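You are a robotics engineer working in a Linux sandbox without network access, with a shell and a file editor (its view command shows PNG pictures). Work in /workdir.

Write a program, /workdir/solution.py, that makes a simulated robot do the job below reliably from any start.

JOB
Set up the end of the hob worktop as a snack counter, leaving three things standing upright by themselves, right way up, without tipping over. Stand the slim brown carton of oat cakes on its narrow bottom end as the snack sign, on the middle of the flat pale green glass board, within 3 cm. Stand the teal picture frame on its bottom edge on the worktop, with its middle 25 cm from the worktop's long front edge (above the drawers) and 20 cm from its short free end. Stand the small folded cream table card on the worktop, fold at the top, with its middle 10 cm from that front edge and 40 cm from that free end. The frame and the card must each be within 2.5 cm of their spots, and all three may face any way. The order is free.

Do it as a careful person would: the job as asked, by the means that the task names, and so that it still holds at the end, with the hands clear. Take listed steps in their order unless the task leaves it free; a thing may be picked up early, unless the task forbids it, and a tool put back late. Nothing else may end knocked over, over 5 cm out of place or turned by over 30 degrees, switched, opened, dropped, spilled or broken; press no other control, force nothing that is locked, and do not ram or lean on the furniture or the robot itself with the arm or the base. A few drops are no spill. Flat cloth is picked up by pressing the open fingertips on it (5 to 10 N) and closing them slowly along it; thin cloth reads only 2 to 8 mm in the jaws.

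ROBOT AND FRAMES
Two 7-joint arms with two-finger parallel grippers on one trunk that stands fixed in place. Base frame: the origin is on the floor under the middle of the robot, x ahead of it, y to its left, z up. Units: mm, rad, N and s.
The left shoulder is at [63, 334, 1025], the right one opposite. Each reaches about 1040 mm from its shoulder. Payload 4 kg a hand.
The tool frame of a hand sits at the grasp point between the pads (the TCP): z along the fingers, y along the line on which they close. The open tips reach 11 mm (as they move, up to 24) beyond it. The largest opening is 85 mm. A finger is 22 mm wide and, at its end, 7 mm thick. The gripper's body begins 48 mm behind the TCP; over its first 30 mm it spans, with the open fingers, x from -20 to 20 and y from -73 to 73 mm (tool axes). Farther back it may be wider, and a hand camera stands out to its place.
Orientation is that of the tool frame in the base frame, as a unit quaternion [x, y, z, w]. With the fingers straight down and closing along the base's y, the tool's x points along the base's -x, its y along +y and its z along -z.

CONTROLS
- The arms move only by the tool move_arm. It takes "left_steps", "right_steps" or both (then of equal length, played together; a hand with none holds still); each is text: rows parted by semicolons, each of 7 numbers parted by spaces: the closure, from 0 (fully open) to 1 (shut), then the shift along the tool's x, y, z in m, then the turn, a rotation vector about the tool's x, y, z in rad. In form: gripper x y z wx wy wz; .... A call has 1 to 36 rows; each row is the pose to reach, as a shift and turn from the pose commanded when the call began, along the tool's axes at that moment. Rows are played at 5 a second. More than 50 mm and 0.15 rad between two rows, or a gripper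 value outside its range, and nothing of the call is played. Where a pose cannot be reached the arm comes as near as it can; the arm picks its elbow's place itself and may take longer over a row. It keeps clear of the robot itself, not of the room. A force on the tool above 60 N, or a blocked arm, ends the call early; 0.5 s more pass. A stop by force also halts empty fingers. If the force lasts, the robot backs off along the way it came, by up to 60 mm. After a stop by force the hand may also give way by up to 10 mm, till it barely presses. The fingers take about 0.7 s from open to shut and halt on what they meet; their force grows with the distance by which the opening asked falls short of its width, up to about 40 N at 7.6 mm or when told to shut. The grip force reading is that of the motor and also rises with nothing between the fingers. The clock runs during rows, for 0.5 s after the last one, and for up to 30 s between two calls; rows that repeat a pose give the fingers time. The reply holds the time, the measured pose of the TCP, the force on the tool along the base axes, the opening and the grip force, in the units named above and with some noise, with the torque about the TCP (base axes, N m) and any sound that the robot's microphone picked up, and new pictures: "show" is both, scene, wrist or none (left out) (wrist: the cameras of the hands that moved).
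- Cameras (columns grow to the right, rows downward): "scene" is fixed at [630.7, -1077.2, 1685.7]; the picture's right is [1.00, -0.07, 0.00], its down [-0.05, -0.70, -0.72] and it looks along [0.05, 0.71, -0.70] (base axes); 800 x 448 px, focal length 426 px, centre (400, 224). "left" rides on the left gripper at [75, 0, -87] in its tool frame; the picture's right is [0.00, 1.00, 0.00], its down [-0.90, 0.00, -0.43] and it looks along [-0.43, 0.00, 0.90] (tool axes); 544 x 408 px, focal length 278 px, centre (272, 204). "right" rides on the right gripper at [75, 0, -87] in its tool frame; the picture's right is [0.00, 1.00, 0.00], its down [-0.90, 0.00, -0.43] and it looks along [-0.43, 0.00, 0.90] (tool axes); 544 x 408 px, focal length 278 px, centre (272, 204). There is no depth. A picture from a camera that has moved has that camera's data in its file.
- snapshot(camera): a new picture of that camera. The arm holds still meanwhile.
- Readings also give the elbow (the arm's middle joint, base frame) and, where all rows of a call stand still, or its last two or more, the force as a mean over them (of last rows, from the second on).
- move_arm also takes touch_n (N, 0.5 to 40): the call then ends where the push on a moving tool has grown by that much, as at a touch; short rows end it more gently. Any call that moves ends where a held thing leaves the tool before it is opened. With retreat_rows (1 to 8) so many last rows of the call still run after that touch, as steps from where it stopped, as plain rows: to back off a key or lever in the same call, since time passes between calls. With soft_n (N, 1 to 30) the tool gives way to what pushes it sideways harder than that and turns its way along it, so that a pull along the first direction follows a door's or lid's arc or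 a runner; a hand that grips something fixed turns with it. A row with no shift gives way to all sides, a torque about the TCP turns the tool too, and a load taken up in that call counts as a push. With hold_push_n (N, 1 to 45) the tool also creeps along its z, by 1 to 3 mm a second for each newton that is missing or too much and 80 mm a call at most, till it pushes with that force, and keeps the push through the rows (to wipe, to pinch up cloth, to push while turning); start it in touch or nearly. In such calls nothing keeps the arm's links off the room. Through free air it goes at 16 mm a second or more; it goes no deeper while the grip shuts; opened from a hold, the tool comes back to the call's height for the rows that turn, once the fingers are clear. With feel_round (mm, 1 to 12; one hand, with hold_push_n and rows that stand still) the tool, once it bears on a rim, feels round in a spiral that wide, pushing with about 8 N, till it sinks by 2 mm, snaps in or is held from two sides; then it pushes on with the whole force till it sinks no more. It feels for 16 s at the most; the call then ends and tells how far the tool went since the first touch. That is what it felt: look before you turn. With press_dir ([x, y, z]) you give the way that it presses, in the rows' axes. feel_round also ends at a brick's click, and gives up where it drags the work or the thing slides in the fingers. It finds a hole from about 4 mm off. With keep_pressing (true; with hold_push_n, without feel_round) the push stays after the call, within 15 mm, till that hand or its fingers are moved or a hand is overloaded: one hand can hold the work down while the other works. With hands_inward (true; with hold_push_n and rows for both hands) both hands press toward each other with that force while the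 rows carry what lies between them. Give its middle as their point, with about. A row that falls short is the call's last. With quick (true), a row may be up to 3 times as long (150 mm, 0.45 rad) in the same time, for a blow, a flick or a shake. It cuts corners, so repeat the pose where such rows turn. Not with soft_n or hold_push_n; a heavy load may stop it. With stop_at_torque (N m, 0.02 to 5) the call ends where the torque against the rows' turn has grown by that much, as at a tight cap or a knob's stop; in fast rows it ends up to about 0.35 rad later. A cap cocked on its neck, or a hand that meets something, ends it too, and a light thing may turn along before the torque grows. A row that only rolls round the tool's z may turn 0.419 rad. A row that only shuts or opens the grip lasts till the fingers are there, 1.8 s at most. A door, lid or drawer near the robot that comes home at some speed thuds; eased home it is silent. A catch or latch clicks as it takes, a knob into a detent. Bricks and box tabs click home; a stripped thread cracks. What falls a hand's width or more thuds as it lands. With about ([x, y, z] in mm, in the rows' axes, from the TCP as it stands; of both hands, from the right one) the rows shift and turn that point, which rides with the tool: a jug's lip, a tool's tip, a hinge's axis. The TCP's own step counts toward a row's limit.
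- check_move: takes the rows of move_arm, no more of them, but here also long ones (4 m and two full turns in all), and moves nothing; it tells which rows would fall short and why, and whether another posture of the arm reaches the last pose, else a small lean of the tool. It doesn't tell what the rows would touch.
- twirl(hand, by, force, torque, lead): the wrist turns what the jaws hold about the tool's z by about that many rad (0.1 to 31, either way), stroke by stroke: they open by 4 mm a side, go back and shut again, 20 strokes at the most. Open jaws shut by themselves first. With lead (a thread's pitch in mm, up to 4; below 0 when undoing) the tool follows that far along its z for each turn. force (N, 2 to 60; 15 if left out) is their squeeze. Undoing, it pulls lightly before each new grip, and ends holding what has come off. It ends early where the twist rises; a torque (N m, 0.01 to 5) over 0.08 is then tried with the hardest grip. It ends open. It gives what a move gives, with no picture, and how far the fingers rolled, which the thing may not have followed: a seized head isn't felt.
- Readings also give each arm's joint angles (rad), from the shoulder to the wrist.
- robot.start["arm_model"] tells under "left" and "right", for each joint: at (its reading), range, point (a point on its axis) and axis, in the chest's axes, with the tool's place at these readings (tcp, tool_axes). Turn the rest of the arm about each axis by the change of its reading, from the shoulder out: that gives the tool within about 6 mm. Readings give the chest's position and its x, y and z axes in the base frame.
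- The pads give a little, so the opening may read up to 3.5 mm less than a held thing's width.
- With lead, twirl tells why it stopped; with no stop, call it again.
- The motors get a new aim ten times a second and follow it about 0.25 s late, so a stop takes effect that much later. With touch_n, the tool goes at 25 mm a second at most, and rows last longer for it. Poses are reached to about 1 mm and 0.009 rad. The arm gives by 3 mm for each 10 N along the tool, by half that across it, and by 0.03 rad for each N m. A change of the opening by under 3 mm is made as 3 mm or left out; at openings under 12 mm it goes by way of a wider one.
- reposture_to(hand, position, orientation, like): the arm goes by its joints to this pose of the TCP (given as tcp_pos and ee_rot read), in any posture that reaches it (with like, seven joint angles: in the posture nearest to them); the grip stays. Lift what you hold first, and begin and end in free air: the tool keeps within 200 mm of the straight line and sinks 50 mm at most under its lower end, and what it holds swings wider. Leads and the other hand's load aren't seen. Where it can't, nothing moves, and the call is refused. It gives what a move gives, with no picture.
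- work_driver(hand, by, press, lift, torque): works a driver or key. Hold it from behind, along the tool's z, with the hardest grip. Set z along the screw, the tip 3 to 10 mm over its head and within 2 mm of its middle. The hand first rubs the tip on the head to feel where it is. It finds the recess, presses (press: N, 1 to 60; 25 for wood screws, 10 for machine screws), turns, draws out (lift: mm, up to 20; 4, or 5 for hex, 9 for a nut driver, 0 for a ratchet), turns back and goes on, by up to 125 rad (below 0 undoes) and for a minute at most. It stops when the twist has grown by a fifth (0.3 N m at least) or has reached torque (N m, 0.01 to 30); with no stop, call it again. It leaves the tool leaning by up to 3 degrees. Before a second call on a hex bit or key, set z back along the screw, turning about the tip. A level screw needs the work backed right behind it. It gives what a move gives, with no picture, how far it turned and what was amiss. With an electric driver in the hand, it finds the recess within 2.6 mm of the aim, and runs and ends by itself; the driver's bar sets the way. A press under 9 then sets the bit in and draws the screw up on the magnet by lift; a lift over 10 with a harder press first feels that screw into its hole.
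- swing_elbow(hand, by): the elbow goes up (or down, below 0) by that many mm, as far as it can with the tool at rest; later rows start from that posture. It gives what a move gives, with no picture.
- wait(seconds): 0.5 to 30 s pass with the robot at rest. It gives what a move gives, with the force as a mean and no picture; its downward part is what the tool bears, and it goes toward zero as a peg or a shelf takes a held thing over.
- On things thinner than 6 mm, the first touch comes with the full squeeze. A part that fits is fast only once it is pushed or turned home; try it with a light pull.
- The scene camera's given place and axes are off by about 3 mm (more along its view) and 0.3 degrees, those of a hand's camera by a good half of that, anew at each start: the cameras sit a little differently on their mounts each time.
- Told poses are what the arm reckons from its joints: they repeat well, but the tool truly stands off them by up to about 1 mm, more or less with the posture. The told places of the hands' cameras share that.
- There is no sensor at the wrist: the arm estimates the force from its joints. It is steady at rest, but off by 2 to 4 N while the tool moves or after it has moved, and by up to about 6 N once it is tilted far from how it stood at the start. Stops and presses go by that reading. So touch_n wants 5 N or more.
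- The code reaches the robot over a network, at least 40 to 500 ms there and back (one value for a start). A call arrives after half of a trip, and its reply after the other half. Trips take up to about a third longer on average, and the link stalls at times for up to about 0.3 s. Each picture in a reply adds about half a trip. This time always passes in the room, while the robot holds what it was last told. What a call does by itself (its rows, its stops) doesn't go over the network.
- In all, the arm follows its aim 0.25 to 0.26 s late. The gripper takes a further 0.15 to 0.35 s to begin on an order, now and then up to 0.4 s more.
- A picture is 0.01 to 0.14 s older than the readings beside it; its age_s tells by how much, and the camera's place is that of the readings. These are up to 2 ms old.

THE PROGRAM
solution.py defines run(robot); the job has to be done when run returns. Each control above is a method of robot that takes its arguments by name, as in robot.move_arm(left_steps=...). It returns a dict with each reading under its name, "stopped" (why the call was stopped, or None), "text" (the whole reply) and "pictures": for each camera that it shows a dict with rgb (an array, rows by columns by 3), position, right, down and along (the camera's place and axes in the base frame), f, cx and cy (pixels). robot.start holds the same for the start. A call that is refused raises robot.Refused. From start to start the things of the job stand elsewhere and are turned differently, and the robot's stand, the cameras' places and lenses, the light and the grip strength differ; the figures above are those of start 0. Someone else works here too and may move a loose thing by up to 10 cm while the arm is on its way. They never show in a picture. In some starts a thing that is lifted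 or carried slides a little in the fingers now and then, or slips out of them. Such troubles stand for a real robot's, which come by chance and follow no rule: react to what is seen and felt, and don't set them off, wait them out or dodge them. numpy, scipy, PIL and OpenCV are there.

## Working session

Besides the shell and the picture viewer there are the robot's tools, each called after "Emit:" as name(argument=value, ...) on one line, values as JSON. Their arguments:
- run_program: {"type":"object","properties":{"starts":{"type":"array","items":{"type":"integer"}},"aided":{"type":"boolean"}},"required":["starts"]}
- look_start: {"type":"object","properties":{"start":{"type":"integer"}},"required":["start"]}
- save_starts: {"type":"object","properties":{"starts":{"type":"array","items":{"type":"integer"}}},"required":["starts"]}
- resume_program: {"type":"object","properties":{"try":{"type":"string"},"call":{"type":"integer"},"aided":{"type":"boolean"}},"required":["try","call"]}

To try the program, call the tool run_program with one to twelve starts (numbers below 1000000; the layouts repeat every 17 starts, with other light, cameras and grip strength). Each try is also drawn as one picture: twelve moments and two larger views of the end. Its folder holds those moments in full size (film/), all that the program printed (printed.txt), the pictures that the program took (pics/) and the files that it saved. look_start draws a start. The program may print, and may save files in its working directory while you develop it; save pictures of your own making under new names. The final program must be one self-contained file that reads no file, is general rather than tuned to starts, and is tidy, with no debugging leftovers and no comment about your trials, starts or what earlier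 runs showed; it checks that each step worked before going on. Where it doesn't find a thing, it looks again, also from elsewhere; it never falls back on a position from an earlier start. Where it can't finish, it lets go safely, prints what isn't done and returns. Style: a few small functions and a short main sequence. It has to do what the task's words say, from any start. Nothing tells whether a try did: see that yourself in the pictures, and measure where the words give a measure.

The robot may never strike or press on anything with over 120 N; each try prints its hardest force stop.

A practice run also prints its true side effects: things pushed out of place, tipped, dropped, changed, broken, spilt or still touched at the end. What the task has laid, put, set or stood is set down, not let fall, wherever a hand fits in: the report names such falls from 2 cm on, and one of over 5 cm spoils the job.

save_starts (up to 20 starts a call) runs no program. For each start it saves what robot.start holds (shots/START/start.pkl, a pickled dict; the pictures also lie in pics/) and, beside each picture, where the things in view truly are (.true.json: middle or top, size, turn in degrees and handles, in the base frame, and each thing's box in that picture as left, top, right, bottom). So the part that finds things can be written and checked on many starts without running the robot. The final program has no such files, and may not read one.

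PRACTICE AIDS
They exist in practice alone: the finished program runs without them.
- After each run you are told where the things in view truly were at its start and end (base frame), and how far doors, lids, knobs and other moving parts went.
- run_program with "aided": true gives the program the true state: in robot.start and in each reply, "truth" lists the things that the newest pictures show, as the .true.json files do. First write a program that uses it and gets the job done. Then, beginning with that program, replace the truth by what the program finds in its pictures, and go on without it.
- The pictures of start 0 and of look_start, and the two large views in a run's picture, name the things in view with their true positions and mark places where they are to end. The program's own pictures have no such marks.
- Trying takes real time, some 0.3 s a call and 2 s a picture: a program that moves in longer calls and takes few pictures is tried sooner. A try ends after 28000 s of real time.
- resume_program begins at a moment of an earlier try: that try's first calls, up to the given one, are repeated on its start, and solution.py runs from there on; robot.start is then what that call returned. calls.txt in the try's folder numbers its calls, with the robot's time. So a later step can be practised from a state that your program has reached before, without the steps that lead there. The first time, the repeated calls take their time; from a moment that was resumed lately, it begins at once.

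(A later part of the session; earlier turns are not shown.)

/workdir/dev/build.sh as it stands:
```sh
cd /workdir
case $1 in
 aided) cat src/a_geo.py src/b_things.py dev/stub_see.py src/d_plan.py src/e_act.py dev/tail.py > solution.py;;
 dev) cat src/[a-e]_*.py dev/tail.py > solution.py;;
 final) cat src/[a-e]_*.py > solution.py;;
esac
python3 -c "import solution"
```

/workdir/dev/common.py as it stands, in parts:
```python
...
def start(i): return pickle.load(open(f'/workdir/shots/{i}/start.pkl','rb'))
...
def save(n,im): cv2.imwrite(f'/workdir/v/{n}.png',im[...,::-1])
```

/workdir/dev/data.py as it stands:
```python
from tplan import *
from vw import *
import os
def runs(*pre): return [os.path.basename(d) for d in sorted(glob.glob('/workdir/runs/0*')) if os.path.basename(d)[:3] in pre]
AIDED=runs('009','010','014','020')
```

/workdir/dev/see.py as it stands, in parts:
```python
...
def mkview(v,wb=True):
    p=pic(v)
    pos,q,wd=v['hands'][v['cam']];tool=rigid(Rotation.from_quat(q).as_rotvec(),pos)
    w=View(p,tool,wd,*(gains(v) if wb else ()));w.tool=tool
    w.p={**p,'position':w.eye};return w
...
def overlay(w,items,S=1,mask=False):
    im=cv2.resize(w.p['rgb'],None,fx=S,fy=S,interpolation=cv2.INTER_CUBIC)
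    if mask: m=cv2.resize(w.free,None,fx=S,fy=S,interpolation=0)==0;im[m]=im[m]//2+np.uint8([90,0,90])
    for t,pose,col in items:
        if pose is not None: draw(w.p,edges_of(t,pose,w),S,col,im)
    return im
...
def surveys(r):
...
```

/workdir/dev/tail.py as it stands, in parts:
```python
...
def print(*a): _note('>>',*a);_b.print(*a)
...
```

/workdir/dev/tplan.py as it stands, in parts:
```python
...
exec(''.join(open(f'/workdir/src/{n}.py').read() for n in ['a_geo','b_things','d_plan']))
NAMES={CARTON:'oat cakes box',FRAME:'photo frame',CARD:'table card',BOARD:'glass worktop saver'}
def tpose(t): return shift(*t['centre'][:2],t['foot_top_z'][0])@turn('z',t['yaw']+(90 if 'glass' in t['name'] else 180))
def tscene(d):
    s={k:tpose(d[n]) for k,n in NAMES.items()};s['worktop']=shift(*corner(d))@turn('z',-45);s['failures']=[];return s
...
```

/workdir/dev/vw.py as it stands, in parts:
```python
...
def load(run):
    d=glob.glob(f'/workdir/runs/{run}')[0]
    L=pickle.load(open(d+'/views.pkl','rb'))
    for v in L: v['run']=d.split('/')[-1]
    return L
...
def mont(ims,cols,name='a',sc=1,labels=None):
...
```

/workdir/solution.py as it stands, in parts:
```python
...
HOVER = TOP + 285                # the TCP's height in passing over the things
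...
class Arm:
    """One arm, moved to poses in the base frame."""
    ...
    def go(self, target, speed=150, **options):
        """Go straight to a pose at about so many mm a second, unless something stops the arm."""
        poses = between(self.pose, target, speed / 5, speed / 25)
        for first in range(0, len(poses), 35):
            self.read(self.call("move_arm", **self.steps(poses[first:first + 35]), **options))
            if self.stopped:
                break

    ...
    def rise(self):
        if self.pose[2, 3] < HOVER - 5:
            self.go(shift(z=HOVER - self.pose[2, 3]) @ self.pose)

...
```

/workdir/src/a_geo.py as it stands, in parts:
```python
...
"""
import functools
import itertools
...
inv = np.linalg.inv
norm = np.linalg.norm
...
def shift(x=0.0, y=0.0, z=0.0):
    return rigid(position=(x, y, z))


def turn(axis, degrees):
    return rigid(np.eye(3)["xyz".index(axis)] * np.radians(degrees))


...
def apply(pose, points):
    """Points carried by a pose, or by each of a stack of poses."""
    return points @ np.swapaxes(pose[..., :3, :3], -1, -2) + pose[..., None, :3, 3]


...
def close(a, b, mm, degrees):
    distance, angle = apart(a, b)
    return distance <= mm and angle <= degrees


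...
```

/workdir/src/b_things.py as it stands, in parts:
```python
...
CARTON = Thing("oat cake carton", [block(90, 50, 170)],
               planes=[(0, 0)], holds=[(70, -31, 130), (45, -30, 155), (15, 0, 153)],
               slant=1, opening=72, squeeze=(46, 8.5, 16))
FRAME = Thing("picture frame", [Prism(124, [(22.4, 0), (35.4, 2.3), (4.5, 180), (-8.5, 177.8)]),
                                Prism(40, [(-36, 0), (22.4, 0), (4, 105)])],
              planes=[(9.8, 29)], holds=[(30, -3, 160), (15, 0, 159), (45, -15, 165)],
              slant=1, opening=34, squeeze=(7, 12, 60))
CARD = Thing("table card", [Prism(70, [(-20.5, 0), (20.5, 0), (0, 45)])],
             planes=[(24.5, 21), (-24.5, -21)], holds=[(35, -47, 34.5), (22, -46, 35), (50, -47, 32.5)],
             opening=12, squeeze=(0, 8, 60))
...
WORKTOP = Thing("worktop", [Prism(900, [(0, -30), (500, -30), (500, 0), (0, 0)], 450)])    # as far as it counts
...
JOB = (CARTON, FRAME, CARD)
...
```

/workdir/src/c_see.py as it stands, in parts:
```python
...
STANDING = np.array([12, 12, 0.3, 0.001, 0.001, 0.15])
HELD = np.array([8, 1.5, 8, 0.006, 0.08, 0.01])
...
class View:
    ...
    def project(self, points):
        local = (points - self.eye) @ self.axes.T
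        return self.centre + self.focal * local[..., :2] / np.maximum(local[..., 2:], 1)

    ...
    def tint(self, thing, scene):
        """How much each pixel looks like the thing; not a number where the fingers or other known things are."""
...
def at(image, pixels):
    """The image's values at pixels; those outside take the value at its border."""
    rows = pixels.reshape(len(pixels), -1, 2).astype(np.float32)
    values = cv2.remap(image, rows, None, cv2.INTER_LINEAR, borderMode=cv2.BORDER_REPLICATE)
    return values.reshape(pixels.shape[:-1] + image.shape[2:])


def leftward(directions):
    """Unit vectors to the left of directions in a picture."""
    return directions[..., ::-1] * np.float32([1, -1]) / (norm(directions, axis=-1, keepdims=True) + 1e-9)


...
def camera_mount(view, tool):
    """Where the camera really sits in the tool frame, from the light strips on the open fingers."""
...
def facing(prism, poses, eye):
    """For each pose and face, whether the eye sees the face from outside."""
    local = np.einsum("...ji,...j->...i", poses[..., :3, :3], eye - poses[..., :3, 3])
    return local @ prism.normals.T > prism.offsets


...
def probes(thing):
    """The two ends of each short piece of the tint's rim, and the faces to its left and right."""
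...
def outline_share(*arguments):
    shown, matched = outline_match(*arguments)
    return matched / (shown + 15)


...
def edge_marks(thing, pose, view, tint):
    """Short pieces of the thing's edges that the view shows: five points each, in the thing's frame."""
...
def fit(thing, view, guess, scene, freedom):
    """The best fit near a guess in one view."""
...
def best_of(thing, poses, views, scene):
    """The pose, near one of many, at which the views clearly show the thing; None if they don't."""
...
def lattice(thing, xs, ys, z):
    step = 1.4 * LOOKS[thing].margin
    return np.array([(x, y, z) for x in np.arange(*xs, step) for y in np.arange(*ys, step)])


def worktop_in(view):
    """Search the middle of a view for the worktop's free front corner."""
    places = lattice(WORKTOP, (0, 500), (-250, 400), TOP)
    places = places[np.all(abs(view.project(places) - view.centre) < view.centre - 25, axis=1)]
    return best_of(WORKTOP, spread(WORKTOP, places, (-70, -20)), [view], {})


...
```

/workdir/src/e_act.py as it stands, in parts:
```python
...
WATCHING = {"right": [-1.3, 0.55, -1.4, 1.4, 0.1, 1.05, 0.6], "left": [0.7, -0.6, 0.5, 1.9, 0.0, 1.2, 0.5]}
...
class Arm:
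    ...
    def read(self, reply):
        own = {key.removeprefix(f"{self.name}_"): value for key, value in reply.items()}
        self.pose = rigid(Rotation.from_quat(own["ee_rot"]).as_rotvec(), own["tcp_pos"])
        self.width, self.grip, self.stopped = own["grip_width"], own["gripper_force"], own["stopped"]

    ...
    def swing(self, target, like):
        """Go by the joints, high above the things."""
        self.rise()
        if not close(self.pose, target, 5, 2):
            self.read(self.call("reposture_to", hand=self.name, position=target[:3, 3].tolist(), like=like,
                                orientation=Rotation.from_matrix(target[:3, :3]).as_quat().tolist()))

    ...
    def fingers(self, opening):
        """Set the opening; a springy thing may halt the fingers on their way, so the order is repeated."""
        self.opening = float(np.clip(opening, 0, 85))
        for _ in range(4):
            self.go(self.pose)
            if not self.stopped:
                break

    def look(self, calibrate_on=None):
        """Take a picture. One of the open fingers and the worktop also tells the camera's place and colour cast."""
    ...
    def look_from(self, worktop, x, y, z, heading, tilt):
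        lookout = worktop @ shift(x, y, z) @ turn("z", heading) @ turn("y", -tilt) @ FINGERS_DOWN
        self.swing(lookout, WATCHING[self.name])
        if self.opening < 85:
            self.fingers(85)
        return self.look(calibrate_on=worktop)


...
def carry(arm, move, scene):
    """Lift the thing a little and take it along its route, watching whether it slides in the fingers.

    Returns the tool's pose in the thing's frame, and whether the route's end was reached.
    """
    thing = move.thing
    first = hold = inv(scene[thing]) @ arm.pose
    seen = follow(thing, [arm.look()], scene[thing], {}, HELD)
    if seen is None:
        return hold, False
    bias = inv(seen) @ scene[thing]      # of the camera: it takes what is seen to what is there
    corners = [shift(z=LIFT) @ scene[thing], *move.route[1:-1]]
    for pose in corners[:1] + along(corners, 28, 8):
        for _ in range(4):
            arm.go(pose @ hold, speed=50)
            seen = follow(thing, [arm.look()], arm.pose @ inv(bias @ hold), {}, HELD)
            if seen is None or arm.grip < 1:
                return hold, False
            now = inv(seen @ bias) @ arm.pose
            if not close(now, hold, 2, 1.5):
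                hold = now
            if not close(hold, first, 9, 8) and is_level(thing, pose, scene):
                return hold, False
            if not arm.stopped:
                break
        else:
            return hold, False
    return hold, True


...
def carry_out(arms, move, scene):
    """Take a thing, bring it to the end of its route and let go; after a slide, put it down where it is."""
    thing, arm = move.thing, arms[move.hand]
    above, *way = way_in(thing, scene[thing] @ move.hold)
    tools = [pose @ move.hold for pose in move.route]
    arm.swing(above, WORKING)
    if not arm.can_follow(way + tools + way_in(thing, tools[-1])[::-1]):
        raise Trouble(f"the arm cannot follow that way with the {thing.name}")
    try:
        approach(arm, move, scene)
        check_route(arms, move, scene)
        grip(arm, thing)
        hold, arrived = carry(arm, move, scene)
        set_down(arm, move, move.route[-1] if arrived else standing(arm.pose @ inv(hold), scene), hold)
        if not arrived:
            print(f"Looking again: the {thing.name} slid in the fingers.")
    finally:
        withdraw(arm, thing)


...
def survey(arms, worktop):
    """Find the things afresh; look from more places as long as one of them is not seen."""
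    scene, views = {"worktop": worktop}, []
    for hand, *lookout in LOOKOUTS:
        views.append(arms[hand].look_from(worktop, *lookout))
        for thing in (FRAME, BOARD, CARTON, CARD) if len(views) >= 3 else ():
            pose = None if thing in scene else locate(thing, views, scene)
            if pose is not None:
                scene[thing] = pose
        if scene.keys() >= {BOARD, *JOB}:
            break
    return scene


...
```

```bash
cd /workdir; python3 dev/sum.py 029
```

```text
2008 END t=249 3/0 7/0 6/0 moves 4
      CHANGED card [ 58. -10.   0.] yaw -134.0 tilt 0 in ['approach', 'card'] call 110 >>
    138 t=180 carry card False [0.9 0.4] 0.0 (5, 0.0)
      STOP 139 ['set_down', 'card'] stopped in row 4 : the force on the tool changed by as much as was asked; the commanded pose now l
      STOP 141 ['set_down', 'card'] stopped in row 3 : the force on the tool changed by as much as was asked; the commanded pose now l >>
2012 END t=180 6/0 4/0 6/0 moves 3
    9 t=19 survey  arton [535. 132.] e=4.7 frame [391. 177.] e=2.9  card [ 42. 149.] e=8.1 board [836. 175.] e=6.5
    61 t=69 survey  arton [833. 177.] e=4.7 frame [392. 176.] e=2.5  card [ 42. 149.] e=7.9 board [836. 175.] e=6.8
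      STOP 154 ['set_down', 'card'] stopped in row 4 : the force on the tool changed by as much as was asked; the commanded pose now l
2013 END t=234 3/0 7/0 15/0 moves 3
    138 t=191 carry card False [11.2  1.8] 35.6 (6, 0.0)
      STOP 139 ['set_down', 'card'] stopped in row 3 : the force on the tool changed by as much as was asked; the commanded pose now l >>
      CHANGED card [ 9. -9.  0.] yaw -111.0 tilt 0 in ['approach', 'card'] call 154
      CHANGED card [ 43. -45.   0.] yaw -109.0 tilt 0 in ['approach', 'card'] call 155
      CHANGED card [ 4. -4.  0.] yaw -108.0 tilt 0 in ['withdraw', 'card'] call 156 >>
    Q {'ccard': [0.66, 0.91, 0.91]}
2014 END t=173 3/0 7/0 7/0 moves 3
    5 t=6 find_worktop  [221.3  84.9 910. ] -45.12 e [-3.4  6.5]
2015 END t=175 4/0 8/0 8/0 moves 3
2016 END t=156 2/0 5/0 5/0 moves 3
2017 END t=229 2/0 7/0 7/0 moves 3
      CHANGED card [ 4. -5.  0.] yaw -135.0 tilt 0 in ['approach', 'card'] call 116
      CHANGED card [ 32. -37.   0.] yaw -137.0 tilt 0 in ['approach', 'card'] call 117
      CHANGED card [ 10. -12.   0.] yaw -137.0 tilt 0 in ['withdraw', 'card'] call 118 >>
2018 END t=199 2/0 7/0 7/0 moves 3
    Q {'ccard': [0.61, 0.76, 0.77]}
2019 END t=194 2/0 2/0 3/0 moves 3
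    24 t=39 approach box ('right', 0) room 5 legs 1 e 1.0
2020 END t=156 7/0 4/0 3/0 moves 3
2021 END t=207 2/0 5/0 4/0 moves 4
    78 t=92 carry frame False [18.1  0.5] 17.5 (1, 0.0) >>
2022 END t=293 2/0 5/0 3/0 moves 4
    88 t=140 carry frame False [17.3  1. ] 33.3 (1, -1.0) >>
```

```bash
cd /workdir/dev; python3 - <<'E'
from see import *
np.set_printoptions(suppress=True)
ims=[]
v=load('029_start2014')[0];w=mkview(v,False);T=tscene(v['truth'])['worktop'];p=worktop_in(w)
print([(None if a is None else (inv(T)@a)[:2,3].round(),np.round(q,2)) for a,_,q in best_of.last])
pc=edge_marks(WORKTOP,T,w,w.tint(WORKTOP,{}));print(outline_share(WORKTOP,(T@shift(0,4))[None],w,w.tint(WORKTOP,{}),7))
ims.append(w.p['rgb'])
S=surveys('029_start2012')[0];T=tscene(S[0]['truth'])
for v in S:
    w=mkview(v,False);print(v['cam'],(camera_mount(w,w.tool)-apply(inv(w.tool),w.eye[None])[0]).round(1),end=' ')
    w=mkview(v)
    for t in(CARD,CARTON,FRAME):
        f=fit(t,w,T[t],{k:u for k,u in T.items() if k is not t},STANDING);print((inv(T['worktop'])@f.pose-inv(T['worktop'])@T[t])[:2,3].round(1),round(f.quality,2),end=' ')
    print()
ims.append(overlay(mkview(S[1]),[(t,T[t],(255,0,0)) for t in JOB]))
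L=[v for v in load('029_start2018') if v['phase']==['carry','table card']];Q=[]
for v in L:
    w=mkview(v);t=v['truth']['table card'];g=shift(*t['centre'][:2],t['centre'][2]-22.5)@turn('z',t['yaw']+180);Q.append(round(float(fit(CARD,w,g,{},HELD).quality),2))
print(Q);ims.append(pic(L[np.argmin(Q)])['rgb'])
L=[v for v in load('029_start2008') if 134<=v['call']<=146]
for v in L: t=v['truth']['table card'];print(v['call'],v['hands']['right'][0],v['hands']['right'][2],t['centre'],t['tilt'],t['yaw'])
ims+=[pic(v)['rgb'] for v in L[:3]]
mont(ims,3,sc=.85)
E
```

```text
[(None, array([0.24], dtype=float32)), (None, array([0.19], dtype=float32)), (None, array([0.18], dtype=float32)), (None, array([0.19], dtype=float32))]
[0.47205374]
right [ 0.5  0.3 -1.8] [0. 0.] 0 [-3.5  1.8] 0.84 [-5.7  1.5] 0.65 
right [ 0.  -0.3 -2.1] [-7.9 -1.8] 0.79 [-5.8  1. ] 0.86 [-5.2 -0.4] 0.89 
left [-2.1  0.6  3.3] [ 0.1 -1.9] 0.51 [0. 0.] 0 [ 1.2 -3.8] 0.83 
[0.84, 0.9, 0.89, 0.91, 0.91, 0.9, 0.89, 0.9, 0.85, 0.88, 0.9, 0.82, 0.88, 0.79, 0.81, 0.75, 0.74, 0.61]
134 [384.5, -16.5, 942.5] 12.1 [422.0, 13.0, 933.0] 0 -134.0
136 [384.6, -16.4, 942.5] 1.2 [422.0, 13.0, 933.0] 0 -135.0
138 [384.8, -17.3, 959.7] 4.0 [413.0, 24.0, 936.0] 5 -120.0
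146 [615.4, -425.6, 1229.6] 85.2 [414.0, 30.0, 933.0] 0 -114.0
```

View /workdir/v/a.png

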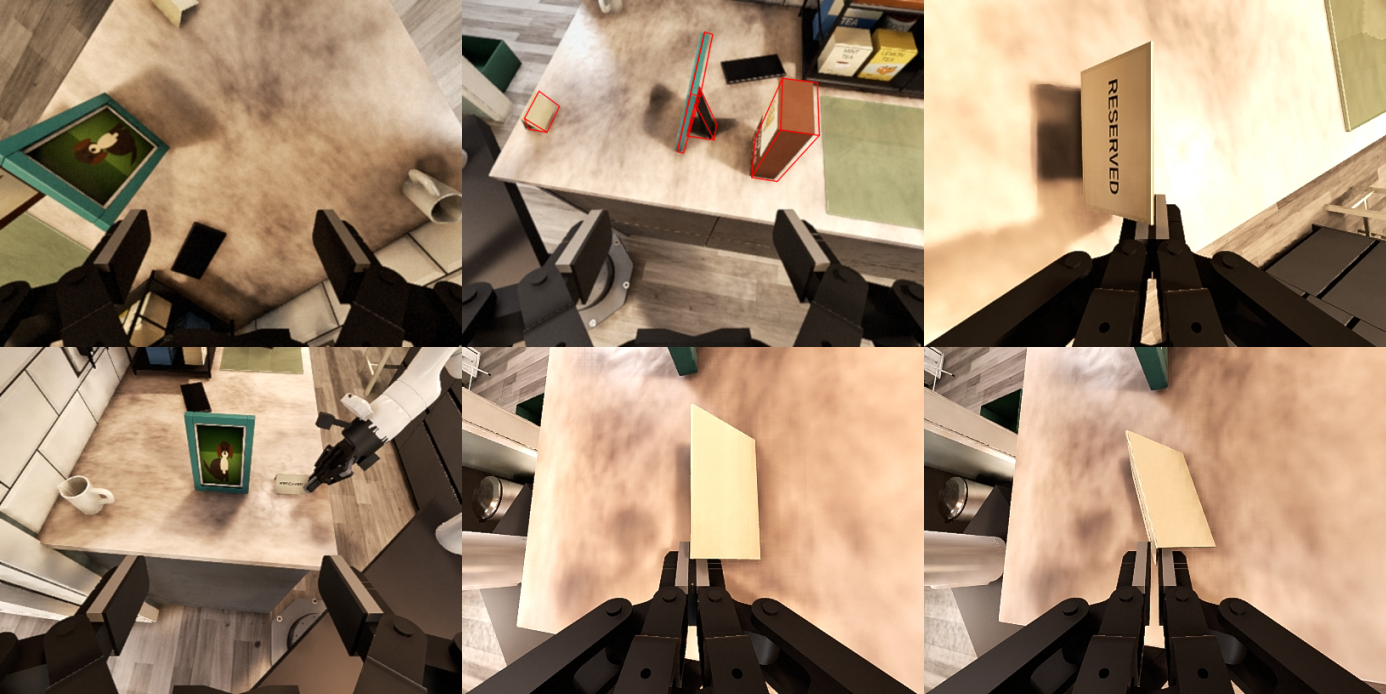

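```bash
cd /workdir/dev; head -6 ../runs/029_start2014/calls.txt; python3 - <<'E'
from see import *
for r in runs('028','029'):
    L=[v for v in load(r) if v['phase'][0]=='find_worktop']
    if r.endswith('2014') or norm(np.subtract(L[0]['hands']['left'][0],(310,60,1195)))>5: print(r,[(v['hands']['left'],v['hands']['right'][0]) for v in L])
E
```

```text
1 2.3 s move_arm
2 3.0 s move_arm
3 3.1 s snapshot
4 5.8 s move_arm
5 5.9 s snapshot
6 6.9 s move_arm
029_start2014 [(([539.3, 61.2, 1195.0], [0.0, 1.0, -0.007, 0.013], 85.2), [373.2, -269.3, 1174.6]), (([328.6, 199.5, 1195.1], [-0.002, 1.0, -0.003, 0.003], 85.2), [373.2, -269.3, 1174.6])]
```

```bash
cd /workdir; cat > /tmp/x.py <<'E'

def run(robot):
    print(robot.start['left_tcp_pos'],robot.start['left_ee_rot'],robot.start['left_joint angles'])
    arm=Arm(robot,'left')
    class S:
        Refused=robot.Refused
        def move_arm(s,**k):
            r=robot.move_arm(**k);print(k['left_steps'].count(';')+1,k['left_steps'].split(';')[-1],'->',r['left_tcp_pos'],r['left_joint angles'],r['stopped'],r['text'][:150]);return r
    arm.robot=S()
    arm.rise();arm.go(shift(310,60,HOVER)@turn('y',180))
E
cat src/[a-e]_*.py /tmp/x.py > solution.py
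```

```text
(no output)
```

Emit:
run_program(starts=[2014], aided=true)

```text
start 2014: the program ran to its end; ended at 3 s after 2 calls; force stops 0; side effects: none; picture: runs/030_start2014/film.png
truly, at the start (base frame, mm): oat cakes box middle [626.0, -268.0, 995.0], turned -135.0 degrees; glass worktop saver middle [937.0, -392.0, 912.0], turned -135.0 degrees; photo frame middle [581.0, -113.0, 1000.0], turned -135.0 degrees; hob worktop end top [601.0, 85.0, 910.0], turned -45.0 degrees; table card middle [392.0, -25.0, 933.0], turned -135.0 degrees; mobile phone middle [834.0, -14.0, 914.0], turned -115.0 degrees; cocoa jug middle [657.0, 374.0, 945.0], turned -135.0 degrees; milk frother cord middle [967.0, 124.0, 1102.0]; milk frother plug middle [959.0, 202.0, 1080.0], turned -45.0 degrees
truly, at the end (base frame, mm): oat cakes box middle [626.0, -268.0, 995.0], turned -135.0 degrees; glass worktop saver middle [937.0, -392.0, 912.0], turned -135.0 degrees; photo frame middle [581.0, -113.0, 1000.0], turned -135.0 degrees; hob worktop end top [601.0, 85.0, 910.0], turned -45.0 degrees; table card middle [392.0, -25.0, 933.0], turned -135.0 degrees; mobile phone middle [834.0, -14.0, 914.0], turned -115.0 degrees; cocoa jug middle [657.0, 374.0, 945.0], turned -135.0 degrees; milk frother cord middle [967.0, 124.0, 1102.0]
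[540.3, 59.5, 1115.1] [0.0, 1.0, 0.0, 0.0] [0.426, 0.623, -0.215, 0.777, 0.127, 1.751, 2.562]
3  0.00000 0.00000 0.00000 -0.07990 0.00000 0.00000 0.00000 -> [539.2, 61.6, 1195.1] [0.452, 0.689, -0.258, 0.384, 0.187, 2.044, 2.58] None time: 2.2
left_tcp_pos: [539.2, 61.6, 1195.1]
left_ee_rot: [0.0, 1.0, -0.009, 0.014]
left_force: [-0.9, -1.2, -2.1]
left_moment: [0.19, -0.15, 0.12]
l
8  0.00000 0.22911 -0.00166 -0.00629 -0.01800 0.02800 0.00000 -> [539.0, 61.5, 1195.5] [0.45, 0.686, -0.258, 0.391, 0.185, 2.04, 2.58] None time: 3.0
left_tcp_pos: [539.0, 61.5, 1195.5]
left_ee_rot: [0.0, 1.0, -0.01, 0.015]
left_force: [-1.2, -0.7, -1.7]
left_moment: [0.16, -0.21, 0.14]
le
```

```bash
cd /workdir && python3 - <<'E'
s=open('src/e_act.py').read()
s=s.replace('''        arm.rise()
        arm.go(shift(x, y, HOVER) @ turn("y", 180))
        worktop = worktop_in(arm.look())
        if worktop is not None:
            return worktop
''','''        with contextlib.suppress(Trouble):
            arm.swing(shift(x, y, HOVER) @ turn("y", 180), WATCHING[arm.name])
            worktop = worktop_in(arm.look())
            if worktop is not None:
                return worktop
''')
s=s.replace('''        views.append(arms[hand].look_from(worktop, *lookout))
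''','''        with contextlib.suppress(Trouble):
            views.append(arms[hand].look_from(worktop, *lookout))
''')
s=s.replace('''            arm.go(pose @ hold, speed=50)
            seen =''','''            aim = pose @ hold
            arm.go(aim, speed=50)
            seen =''')
s=s.replace('''            if not arm.stopped:
                break
        else:
            return hold, False''','''            if close(arm.pose, aim, 7, 4):
                break
        else:
            return hold, False''')
s=s.replace('slid in the fingers.")','slid in the fingers or was held up.")')
open('src/e_act.py','w').write(s)
s=open('src/a_geo.py').read()
s=s.replace("import functools","import contextlib\nimport functools")
open('src/a_geo.py','w').write(s)
E
sh dev/build.sh dev
```

```text
(no output)
```

Emit:
run_program(starts=[2014,2023,2024,2025,2026,2027,2028,2029,2030,2031,2032,2033], aided=true)

```text
start 2014: the program ran to its end; ended at 173 s after 159 calls; force stops 0; side effects: none; picture: runs/031_start2014/film.png
truly, at the start (base frame, mm): oat cakes box middle [626.0, -268.0, 995.0], turned -135.0 degrees; glass worktop saver middle [937.0, -392.0, 912.0], turned -135.0 degrees; photo frame middle [581.0, -113.0, 1000.0], turned -135.0 degrees; hob worktop end top [601.0, 85.0, 910.0], turned -45.0 degrees; table card middle [392.0, -25.0, 933.0], turned -135.0 degrees; mobile phone middle [834.0, -14.0, 914.0], turned -115.0 degrees; cocoa jug middle [657.0, 374.0, 945.0], turned -135.0 degrees; milk frother cord middle [967.0, 124.0, 1102.0]; milk frother plug middle [959.0, 202.0, 1080.0], turned -45.0 degrees
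truly, at the end (base frame, mm): oat cakes box middle [934.0, -391.0, 1000.0], turned -154.0 degrees; glass worktop saver middle [937.0, -392.0, 912.0], turned -135.0 degrees; photo frame middle [542.0, 117.0, 1000.0], turned -135.0 degrees; hob worktop end top [601.0, 85.0, 910.0], turned -45.0 degrees; table card middle [577.0, -130.0, 933.0], turned -134.0 degrees
truly, parts that move: kettle switch turns from 0 (shut) to 14 (open) degrees: 0 at the start, 0 to 0 on the way, 0 at the end

start 2023: the program ran to its end; ended at 266 s after 206 calls; force stops 0; side effects: none; picture: runs/031_start2023/film.png
truly, at the start (base frame, mm): oat cakes box middle [724.0, -158.0, 995.0], turned -135.0 degrees; glass worktop saver middle [909.0, -504.0, 912.0], turned 56.0 degrees; photo frame middle [542.0, -132.0, 1000.0], turned -135.0 degrees; hob worktop end top [601.0, 14.0, 910.0], turned -45.0 degrees; table card middle [482.0, 137.0, 933.0], turned -135.0 degrees; cocoa jug middle [657.0, 304.0, 945.0], turned -135.0 degrees
truly, at the end (base frame, mm): oat cakes box middle [908.0, -504.0, 1000.0], turned -155.0 degrees; glass worktop saver middle [909.0, -504.0, 912.0], turned 56.0 degrees; photo frame middle [538.0, 47.0, 1000.0], turned -135.0 degrees; hob worktop end top [601.0, 14.0, 910.0], turned -45.0 degrees; table card middle [573.0, -201.0, 933.0], turned -116.0 degrees
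truly, parts that move: kettle switch turns from 0 (shut) to 14 (open) degrees: 0 at the start, 0 to 0 on the way, 0 at the end; milk frother start button slides from 0 (shut) to 4 (open) mm: -0 at the start, -0 to -0 on the way, -0 at the end; end unit top drawer slides from 0 (shut) to 492 (open) mm: 0 at the start, 0 to 0 on the way, 0 at the end
Looking again: the picture frame slid in the fingers or was held up.

start 2024: the program ran to its end; ended at 186 s after 152 calls; force stops 0; side effects: none; picture: runs/031_start2024/film.png
truly, at the start (base frame, mm): oat cakes box middle [740.0, -172.0, 995.0], turned -135.0 degrees; glass worktop saver middle [861.0, -399.0, 912.0], turned 39.0 degrees; photo frame middle [641.0, -136.0, 1000.0], turned -135.0 degrees; hob worktop end top [636.0, 49.0, 910.0], turned -45.0 degrees; table card middle [565.0, -90.0, 933.0], turned -135.0 degrees
truly, at the end (base frame, mm): oat cakes box middle [861.0, -397.0, 1000.0], turned -135.0 degrees; glass worktop saver middle [861.0, -399.0, 912.0], turned 39.0 degrees; photo frame middle [574.0, 85.0, 1000.0], turned -135.0 degrees; hob worktop end top [636.0, 49.0, 910.0], turned -45.0 degrees; table card middle [611.0, -162.0, 933.0], turned -134.0 degrees
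truly, parts that move: milk frother start button slides from 0 (shut) to 4 (open) mm: -0 at the start, -0 to -0 on the way, -0 at the end; kettle switch turns from 0 (shut) to 14 (open) degrees: 0 at the start, 0 to 0 on the way, 0 at the end; end unit top drawer slides from 0 (shut) to 492 (open) mm: 0 at the start, 0 to 0 on the way, 0 at the end

start 2025: the program ran to its end; ended at 179 s after 157 calls; force stops 0; side effects: none; picture: runs/031_start2025/film.png
truly, at the start (base frame, mm): oat cakes box middle [739.0, -149.0, 995.0], turned -135.0 degrees; glass worktop saver middle [937.0, -392.0, 912.0], turned -135.0 degrees; photo frame middle [570.0, -15.0, 1000.0], turned -135.0 degrees; hob worktop end top [601.0, 85.0, 910.0], turned -45.0 degrees; table card middle [364.0, 22.0, 933.0], turned -135.0 degrees
truly, at the end (base frame, mm): oat cakes box middle [936.0, -392.0, 1000.0], turned -155.0 degrees; glass worktop saver middle [937.0, -392.0, 912.0], turned -135.0 degrees; photo frame middle [538.0, 116.0, 1000.0], turned -135.0 degrees; hob worktop end top [601.0, 85.0, 910.0], turned -45.0 degrees; table card middle [574.0, -131.0, 933.0], turned -135.0 degrees
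truly, parts that move: kettle switch turns from 0 (shut) to 14 (open) degrees: 0 at the start, 0 to 0 on the way, 0 at the end; milk frother start button slides from 0 (shut) to 4 (open) mm: -0 at the start, -0 to -0 on the way, -0 at the end

start 2026: the program ran to its end; ended at 240 s after 214 calls; force stops 0; side effects: none; picture: runs/031_start2026/film.png
truly, at the start (base frame, mm): oat cakes box middle [600.0, -236.0, 995.0], turned -135.0 degrees; glass worktop saver middle [904.0, -398.0, 912.0], turned 51.0 degrees; photo frame middle [667.0, -131.0, 1000.0], turned -135.0 degrees; hob worktop end top [601.0, 85.0, 910.0], turned -45.0 degrees; table card middle [426.0, -52.0, 933.0], turned -135.0 degrees; cocoa jug middle [657.0, 374.0, 945.0], turned -135.0 degrees; mobile phone middle [834.0, -14.0, 914.0], turned -115.0 degrees
truly, at the end (base frame, mm): oat cakes box middle [902.0, -399.0, 1000.0], turned -154.0 degrees; glass worktop saver middle [904.0, -398.0, 912.0], turned 51.0 degrees; photo frame middle [544.0, 119.0, 1000.0], turned -134.0 degrees; hob worktop end top [601.0, 85.0, 910.0], turned -45.0 degrees; table card middle [580.0, -129.0, 933.0], turned -132.0 degrees
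truly, parts that move: milk frother start button slides from 0 (shut) to 4 (open) mm: -0 at the start, -0 to -0 on the way, -0 at the end
Looking again: the oat cake carton slid in the fingers or was held up.
Looking again: the table card is no longer where it was.

start 2027: the program ran to its end; ended at 254 s after 217 calls; force stops 0; side effects: none; picture: runs/031_start2027/film.png
truly, at the start (base frame, mm): oat cakes box middle [718.0, -201.0, 995.0], turned -135.0 degrees; glass worktop saver middle [941.0, -448.0, 912.0], turned 58.0 degrees; photo frame middle [539.0, -41.0, 1000.0], turned -135.0 degrees; hob worktop end top [601.0, 85.0, 910.0], turned -45.0 degrees; table card middle [643.0, -60.0, 933.0], turned -135.0 degrees; cocoa jug middle [657.0, 374.0, 945.0], turned -135.0 degrees
truly, at the end (base frame, mm): oat cakes box middle [939.0, -449.0, 1000.0], turned -156.0 degrees; glass worktop saver middle [941.0, -448.0, 912.0], turned 58.0 degrees; photo frame middle [540.0, 117.0, 1000.0], turned -134.0 degrees; hob worktop end top [601.0, 85.0, 910.0], turned -45.0 degrees; table card middle [576.0, -130.0, 933.0], turned -120.0 degrees
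truly, parts that move: milk frother start button slides from 0 (shut) to 4 (open) mm: -0 at the start, -0 to -0 on the way, -0 at the end; kettle switch turns from 0 (shut) to 14 (open) degrees: 0 at the start, 0 to 0 on the way, 0 at the end
Looking again: the oat cake carton slid in the fingers or was held up.
Looking again: the table card slid in the fingers or was held up.
Looking again: the table card is no longer where it was.

start 2028: the program ran to its end; ended at 189 s after 171 calls; force stops 0; side effects: none; picture: runs/031_start2028/film.png
truly, at the start (base frame, mm): oat cakes box middle [829.0, -175.0, 995.0], turned -135.0 degrees; glass worktop saver middle [961.0, -443.0, 912.0], turned 42.0 degrees; photo frame middle [666.0, -168.0, 1000.0], turned -135.0 degrees; hob worktop end top [601.0, 85.0, 910.0], turned -45.0 degrees; table card middle [390.0, 124.0, 933.0], turned -135.0 degrees
truly, at the end (base frame, mm): oat cakes box middle [961.0, -443.0, 1000.0], turned -155.0 degrees; glass worktop saver middle [961.0, -443.0, 912.0], turned 42.0 degrees; photo frame middle [542.0, 119.0, 1000.0], turned -134.0 degrees; hob worktop end top [601.0, 85.0, 910.0], turned -45.0 degrees; table card middle [576.0, -129.0, 933.0], turned -136.0 degrees
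truly, parts that move: milk frother start button slides from 0 (shut) to 4 (open) mm: -0 at the start, -0 to -0 on the way, -0 at the end; kettle switch turns from 0 (shut) to 14 (open) degrees: 0 at the start, 0 to 0 on the way, 0 at the end

start 2029: the program ran to its end; ended at 193 s after 165 calls; force stops 0; side effects: none; picture: runs/031_start2029/film.png
truly, at the start (base frame, mm): oat cakes box middle [693.0, -208.0, 995.0], turned -135.0 degrees; glass worktop saver middle [937.0, -392.0, 912.0], turned -135.0 degrees; photo frame middle [623.0, -71.0, 1000.0], turned -135.0 degrees; hob worktop end top [601.0, 85.0, 910.0], turned -45.0 degrees; table card middle [361.0, 153.0, 933.0], turned -135.0 degrees; cocoa jug middle [657.0, 374.0, 945.0], turned -135.0 degrees
truly, at the end (base frame, mm): oat cakes box middle [937.0, -392.0, 1000.0], turned -155.0 degrees; glass worktop saver middle [937.0, -392.0, 912.0], turned -135.0 degrees; photo frame middle [544.0, 116.0, 1000.0], turned -135.0 degrees; hob worktop end top [601.0, 85.0, 910.0], turned -45.0 degrees; table card middle [580.0, -131.0, 933.0], turned -133.0 degrees
truly, parts that move: milk frother start button slides from 0 (shut) to 4 (open) mm: -0 at the start, -0 to -0 on the way, -0 at the end; kettle switch turns from 0 (shut) to 14 (open) degrees: 0 at the start, 0 to 0 on the way, 0 at the end; end unit top drawer slides from 0 (shut) to 492 (open) mm: 0 at the start, 0 to 0 on the way, 0 at the end

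start 2030: the program ran to its end; ended at 232 s after 187 calls; force stops 0; side effects: none; picture: runs/031_start2030/film.png
truly, at the start (base frame, mm): oat cakes box middle [788.0, -264.0, 995.0], turned -135.0 degrees; glass worktop saver middle [941.0, -490.0, 912.0], turned 40.0 degrees; photo frame middle [653.0, -226.0, 1000.0], turned -135.0 degrees; hob worktop end top [601.0, 14.0, 910.0], turned -45.0 degrees; table card middle [480.0, -131.0, 933.0], turned -135.0 degrees; cocoa jug middle [657.0, 304.0, 945.0], turned -135.0 degrees; mobile phone middle [834.0, -85.0, 914.0], turned -115.0 degrees; milk frother plug middle [959.0, 132.0, 1080.0], turned -45.0 degrees; milk frother cord middle [967.0, 53.0, 1102.0]
truly, at the end (base frame, mm): oat cakes box middle [939.0, -490.0, 1000.0], turned -155.0 degrees; glass worktop saver middle [941.0, -490.0, 912.0], turned 40.0 degrees; photo frame middle [540.0, 49.0, 1000.0], turned -134.0 degrees; hob worktop end top [601.0, 14.0, 910.0], turned -45.0 degrees; table card middle [575.0, -196.0, 933.0], turned -108.0 degrees
truly, parts that move: milk frother start button slides from 0 (shut) to 4 (open) mm: -0 at the start, -0 to -0 on the way, -0 at the end; kettle switch turns from 0 (shut) to 14 (open) degrees: 0 at the start, 0 to 0 on the way, 0 at the end; end unit top drawer slides from 0 (shut) to 492 (open) mm: 0 at the start, 0 to 0 on the way, 0 at the end
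Looking again: the table card slid in the fingers or was held up.

start 2031: the program ran to its end; ended at 235 s after 191 calls; force stops 0; side effects: none; picture: runs/031_start2031/film.png
truly, at the start (base frame, mm): oat cakes box middle [626.0, -268.0, 995.0], turned -135.0 degrees; glass worktop saver middle [937.0, -392.0, 912.0], turned -135.0 degrees; photo frame middle [581.0, -113.0, 1000.0], turned -135.0 degrees; hob worktop end top [601.0, 85.0, 910.0], turned -45.0 degrees; table card middle [392.0, -25.0, 933.0], turned -135.0 degrees; cocoa jug middle [657.0, 374.0, 945.0], turned -135.0 degrees
truly, at the end (base frame, mm): oat cakes box middle [931.0, -393.0, 1000.0], turned -155.0 degrees; glass worktop saver middle [937.0, -392.0, 912.0], turned -135.0 degrees; photo frame middle [541.0, 117.0, 1000.0], turned -135.0 degrees; hob worktop end top [601.0, 85.0, 910.0], turned -45.0 degrees; table card middle [574.0, -131.0, 933.0], turned -135.0 degrees
truly, parts that move: milk frother start button slides from 0 (shut) to 4 (open) mm: -0 at the start, -0 to -0 on the way, -0 at the end; kettle switch turns from 0 (shut) to 14 (open) degrees: 0 at the start, 0 to 0 on the way, 0 at the end; end unit top drawer slides from 0 (shut) to 492 (open) mm: 0 at the start, 0 to 0 on the way, 0 at the end
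Looking again: the picture frame slid in the fingers or was held up.

start 2032: the program ran to its end; ended at 210 s after 166 calls; force stops 0; side effects: none; picture: runs/031_start2032/film.png
truly, at the start (base frame, mm): oat cakes box middle [760.0, -293.0, 995.0], turned -135.0 degrees; glass worktop saver middle [955.0, -506.0, 912.0], turned -132.0 degrees; photo frame middle [635.0, -215.0, 1000.0], turned -135.0 degrees; hob worktop end top [601.0, 14.0, 910.0], turned -45.0 degrees; table card middle [361.0, -17.0, 933.0], turned -135.0 degrees; cocoa jug middle [657.0, 304.0, 945.0], turned -135.0 degrees
truly, at the end (base frame, mm): oat cakes box middle [952.0, -508.0, 1000.0], turned -156.0 degrees; glass worktop saver middle [955.0, -506.0, 912.0], turned -132.0 degrees; photo frame middle [542.0, 46.0, 1000.0], turned -135.0 degrees; hob worktop end top [601.0, 14.0, 910.0], turned -45.0 degrees; table card middle [577.0, -200.0, 933.0], turned -136.0 degrees
truly, parts that move: milk frother start button slides from 0 (shut) to 4 (open) mm: -0 at the start, -0 to -0 on the way, -0 at the end; kettle switch turns from 0 (shut) to 14 (open) degrees: 0 at the start, 0 to 0 on the way, 0 at the end

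start 2033: the program ran to its end; ended at 362 s after 246 calls; force stops 0; side effects: none; picture: runs/031_start2033/film.png
truly, at the start (base frame, mm): oat cakes box middle [782.0, -167.0, 995.0], turned -135.0 degrees; glass worktop saver middle [937.0, -392.0, 912.0], turned -135.0 degrees; photo frame middle [629.0, -79.0, 1000.0], turned -135.0 degrees; hob worktop end top [601.0, 85.0, 910.0], turned -45.0 degrees; table card middle [500.0, -57.0, 933.0], turned -135.0 degrees
truly, at the end (base frame, mm): oat cakes box middle [936.0, -392.0, 1000.0], turned -155.0 degrees; glass worktop saver middle [937.0, -392.0, 912.0], turned -135.0 degrees; photo frame middle [542.0, 116.0, 1000.0], turned -135.0 degrees; hob worktop end top [601.0, 85.0, 910.0], turned -45.0 degrees; table card middle [540.0, -92.0, 933.0], turned -136.0 degrees
truly, parts that move: kettle switch turns from 0 (shut) to 14 (open) degrees: 0 at the start, 0 to 0 on the way, 0 at the end; milk frother start button slides from 0 (shut) to 4 (open) mm: -0 at the start, -0 to -0 on the way, -0 at the end; end unit top drawer slides from 0 (shut) to 492 (open) mm: 0 at the start, 0 to 0 on the way, 0 at the end
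Looking again: the table card slid in the fingers or was held up.
Looking again: the table card is no longer where it was.
Looking again: the table card is no longer where it was.
Looking again: the table card slid in the fingers or was held up.
Looking again: the table card is no longer where it was.
Looking again: the table card is no longer where it was.
Not done: the table card was not seen standing on its spot.
```

```bash
cd /workdir; python3 dev/sum.py 031
```

```text
2014 END t=172 3/0 6/0 6/0 moves 3
2023 END t=265 1/0 5/0 4/0 moves 4
    88 t=120 carry frame False [14.9  1.6] 16.9 (0, 0.0) >>
2024 END t=185 2/0 8/0 9/0 moves 3
2025 END t=178 1/0 3/0 3/0 moves 3
2026 END t=239 2/0 9/0 9/0 moves 4
    31 t=42 carry box False [20.3  1. ] 6.4 (0, 0.0) >>
      CHANGED card [-23.  51.   0.] yaw -136.0 tilt 0 in ['approach', 'card'] call 156
      CHANGED card [-6. 14.  0.] yaw -137.0 tilt 0 in ['withdraw', 'card'] call 158 >>
2027 END t=253 2/0 5/0 5/0 moves 5
    31 t=43 carry box False [22.  1.] 14.1 (3, 0.0) >>
    155 t=174 carry card False [11.5  0.5] 1.1 (9, 0.0)
      STOP 156 ['set_down', 'card'] stopped in row 3 : the force on the tool changed by as much as was asked; the commanded pose now l >>
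      CHANGED card [-60. -63.   0.] yaw -121.0 tilt 0 in ['approach', 'card'] call 173 >>
2028 END t=188 0/0 7/0 6/0 moves 3
2029 END t=192 0/0 7/0 8/0 moves 3
2030 END t=230 2/0 7/0 9/0 moves 4
    139 t=169 carry card False [1.5 0.6] 0.1 (6, 0.0)
      STOP 140 ['set_down', 'card'] stopped in row 4 : the force on the tool changed by as much as was asked; the commanded pose now l >>
      STOP 177 ['set_down', 'card'] stopped in row 4 : the force on the tool changed by as much as was asked; the commanded pose now l
2031 END t=234 6/0 5/0 3/0 moves 4
    85 t=106 carry frame False [14.2  1.5] 33.0 (1, 0.0) >>
2032 END t=209 4/0 6/0 7/0 moves 3
2033 END t=361 1/0 5/0 53/0 moves 4
    132 t=179 carry card False [0.2 0.2] 19.2 (1, 18.0) >> >> >>
    198 t=277 carry card False [1.1 0.1] 18.4 (0, 18.0) >> >> >>
    246 t=361 survey  arton [838. 171.] e=2.3 frame [202. 250.] e=1.2  card None e=none board [837. 169.] e=1.7
    >> Not done: the card was not seen standing on its spot.
    Q {'ccard': [0.0, 0.46, 0.58]}
```

```bash
cd /workdir/dev; tail -22 ../runs/031_start2033/log.txt | cut -c1-210; python3 - <<'E'
from see import *
L=load('031_start2033');V={v['call']:v for v in L}
S=surveys('031_start2033')
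pick=[V[128],V[132],[v for v in L if v['phase'][0]=='approach' and v['call']>140][0],S[-1][0],S[-1][1],S[-1][2]]
mont([pic(v)['rgb'] for v in pick],3,sc=.85,labels=[v['call'] for v in pick])
E
```

```text
129 t=178 grip table card 0.0 1.3 18.6
132 t=179 carry table card False [0.2 0.2] 19.2 (1, 18.0)
135 t=183 set_down table card 0.4 (0, 0.0)
>> Looking again: the table card slid in the fingers or was held up.
143 t=195 survey  arton [838. 172.] e=2.9 frame [202. 250.] e=1.1  card [293. 100.] e=1.1 board [838. 170.] e=1.3
>> Looking again: the table card is no longer where it was.
161 t=224 survey  arton [838. 172.] e=3.0 frame [202. 250.] e=1.1  card [292. 100.] e=1.6 board [837. 170.] e=2.0
>> Looking again: the table card is no longer where it was.
174 t=247 survey  arton [838. 171.] e=2.4 frame [202. 250.] e=1.1  card [292. 100.] e=1.2 board [838. 169.] e=1.4
188 t=269 approach table card ('right', 2) room 15 legs 1 e 1.8
191 t=272 grip table card 0.0 1.3 19.2
198 t=277 carry table card False [1.1 0.1] 18.4 (0, 18.0)
201 t=281 set_down table card -0.9 (0, 0.0)
>> Looking again: the table card slid in the fingers or was held up.
209 t=293 survey  arton [838. 171.] e=2.5 frame [202. 250.] e=1.1  card [344. 103.] e=2.3 board [837. 170.] e=1.7
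>> Looking again: the table card is no longer where it was.
227 t=322 survey  arton [838. 171.] e=1.8 frame [202. 250.] e=1.1  card [345. 103.] e=2.3 board [837. 169.] e=1.6
>> Looking again: the table card is no longer where it was.
246 t=361 survey  arton [838. 171.] e=2.3 frame [202. 250.] e=1.2  card None e=none board [837. 169.] e=1.7
>> Not done: the table card was not seen standing on its spot.
Q {('a', 'arton'): [0.7, 0.77, 0.77], ('c', 'arton'): [0.69, 0.7, 0.73], ('a', 'frame'): [0.88, 0.94, 0.95], ('c', 'frame'): [0.93, 0.93, 0.93], ('a', 'card'): [0.0, 0.48, 0.49], ('c', 'card'): [0.0, 0.46, 0.58
END t=361 1/0 5/0 53/0
```

View /workdir/v/a.png

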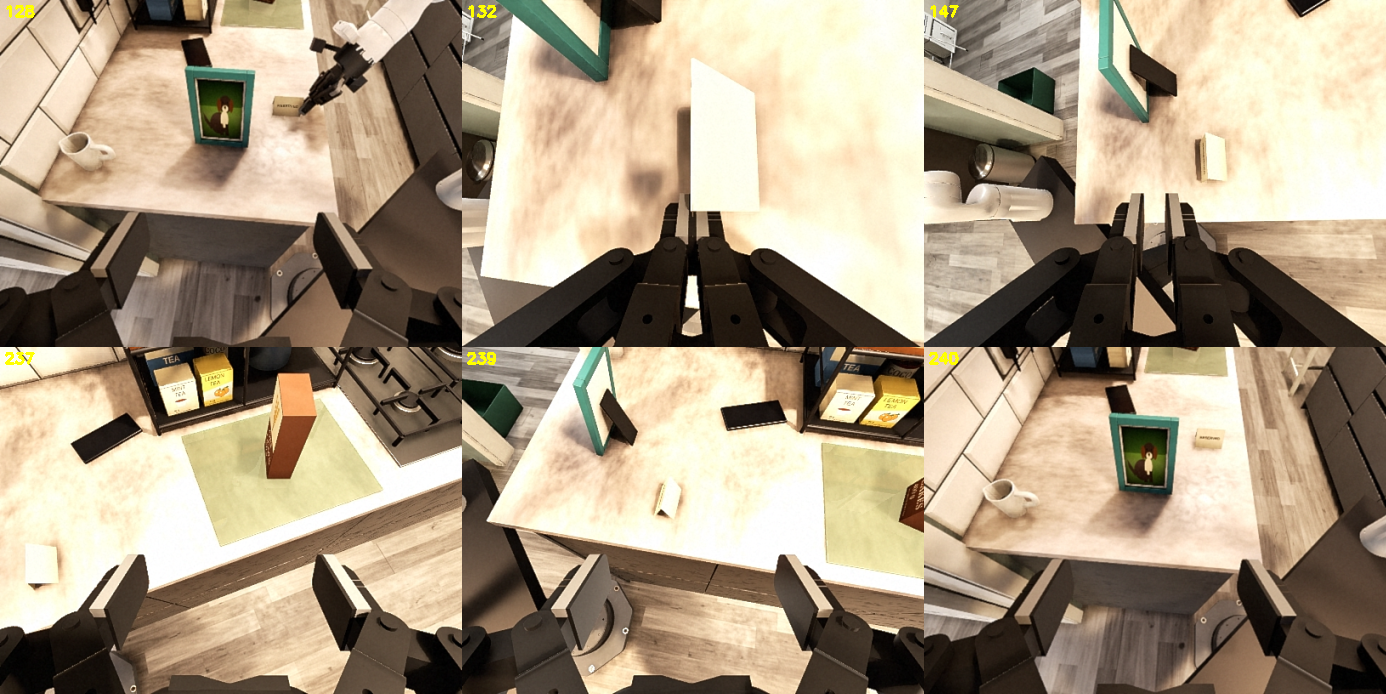

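```bash
cd /workdir/dev; cat > t_exp.py <<'E'
from see import *
np.set_printoptions(suppress=True,linewidth=200)
R=[];X=[]
for r in runs('023','024','026','027','028','029','031'):
    L=load(r);v=surveys(r)[0][1];w=mkview(v,False);T=tscene(v['truth'])
    px=w.project(apply(T['worktop'],lattice(WORKTOP,(250,550),(30,200),0)));R.append((r[-4:],np.median(at(w.rgb,px)-8,0).round()))
    for v in L:
        if v['cam']=='right' and v['phase'][1]=='table card' and v['phase'][0] in('approach','carry') and v['call']%3==0:
            t=v['truth']['table card']
            if t['tilt']>2: continue
            w=mkview(v);g=shift(*t['centre'][:2],t['centre'][2]-22.5)@turn('z',t['yaw']+180)
            st,en,face,other=probes(CARD);seen=facing(CARD.parts[0],g,w.eye);a,b=w.project(apply(g,st)),w.project(apply(g,en))
            inw=leftward(b-a)*(3*w.focal/norm(apply(g,st)-w.eye,axis=1))[:,None];raw=cv2.GaussianBlur(w.p['rgb'].astype('f4'),(0,0),.8)
            ok=seen[face]&~seen[other]&(at(w.free,(a+b)/2+inw)>0)&(at(w.free,(a+b)/2-inw)>0)
            X+=list(np.hstack([at(raw,(a+b)/2+inw),at(raw,(a+b)/2-inw)])[ok])
R.sort(key=lambda x:x[1][1]);print(len(R),[(n,*map(int,c)) for n,c in R[:4]+R[len(R)//2:][:1]+R[-7:]])
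X=np.array(X);np.save('/tmp/X.npy',X);l=np.log(X+8);ye=lambda l:l[:,1]-l[:,2]-1.3*(l[:,0]-l[:,1])
dy=ye(l[:,:3])-ye(l[:,3:]);dr=(l[:,0]-l[:,1])-(l[:,3]-l[:,4]);db=X[:,2]-X[:,5]
for lo,hi in zip([0,120,180,210,230,240,247,252],[120,180,210,230,240,247,252,256]):
    m=(X[:,1]>=lo)&(X[:,1]<hi);print(lo,m.sum(),'in',np.median(X[m,:3],0).round(),'out',np.median(X[m,3:],0).round(),'dy',np.percentile(dy[m],[10,50]).round(3),'dr',np.percentile(dr[m],[50,90]).round(3),'db',np.percentile(db[m],[10,30,50]).round())
E
python3 t_exp.py
```

```text
76 [('2014', 174, 131, 98), ('2031', 162, 131, 97), ('2014', 178, 136, 99), ('2009', 179, 142, 101), ('1024', 212, 186, 148), ('rt16', 254, 227, 196), ('1014', 254, 228, 194), ('1025', 249, 230, 195), ('rt11', 253, 230, 196), ('1025', 248, 230, 193), ('2011', 254, 239, 211), ('2033', 254, 254, 232)]
0 349 in [116.  87.  59.] out [180. 142. 105.] dy [-0.047  0.064] dr [0.053 0.147] db [-106.  -77.  -54.]
120 1678 in [194. 167. 121.] out [138. 103.  77.] dy [0.087 0.173] dr [-0.109 -0.013] db [-22.  22.  45.]
180 3127 in [221. 195. 149.] out [167. 129.  99.] dy [0.094 0.164] dr [-0.115 -0.039] db [ 5. 33. 51.]
210 1921 in [244. 219. 174.] out [184. 144. 110.] dy [0.071 0.137] dr [-0.12  -0.045] db [15. 47. 62.]
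230 555 in [254. 234. 191.] out [202. 163. 129.] dy [0.073 0.136] dr [-0.126 -0.06 ] db [19. 47. 61.]
240 196 in [254. 243. 202.] out [203. 168. 132.] dy [0.069 0.127] dr [-0.145 -0.078] db [28. 53. 68.]
247 156 in [254. 250. 207.] out [221. 189. 150.] dy [0.095 0.15 ] dr [-0.139 -0.076] db [16. 35. 56.]
252 400 in [255. 254. 219.] out [231. 194. 155.] dy [0.01  0.128] dr [-0.16  -0.071] db [25. 49. 67.]
```

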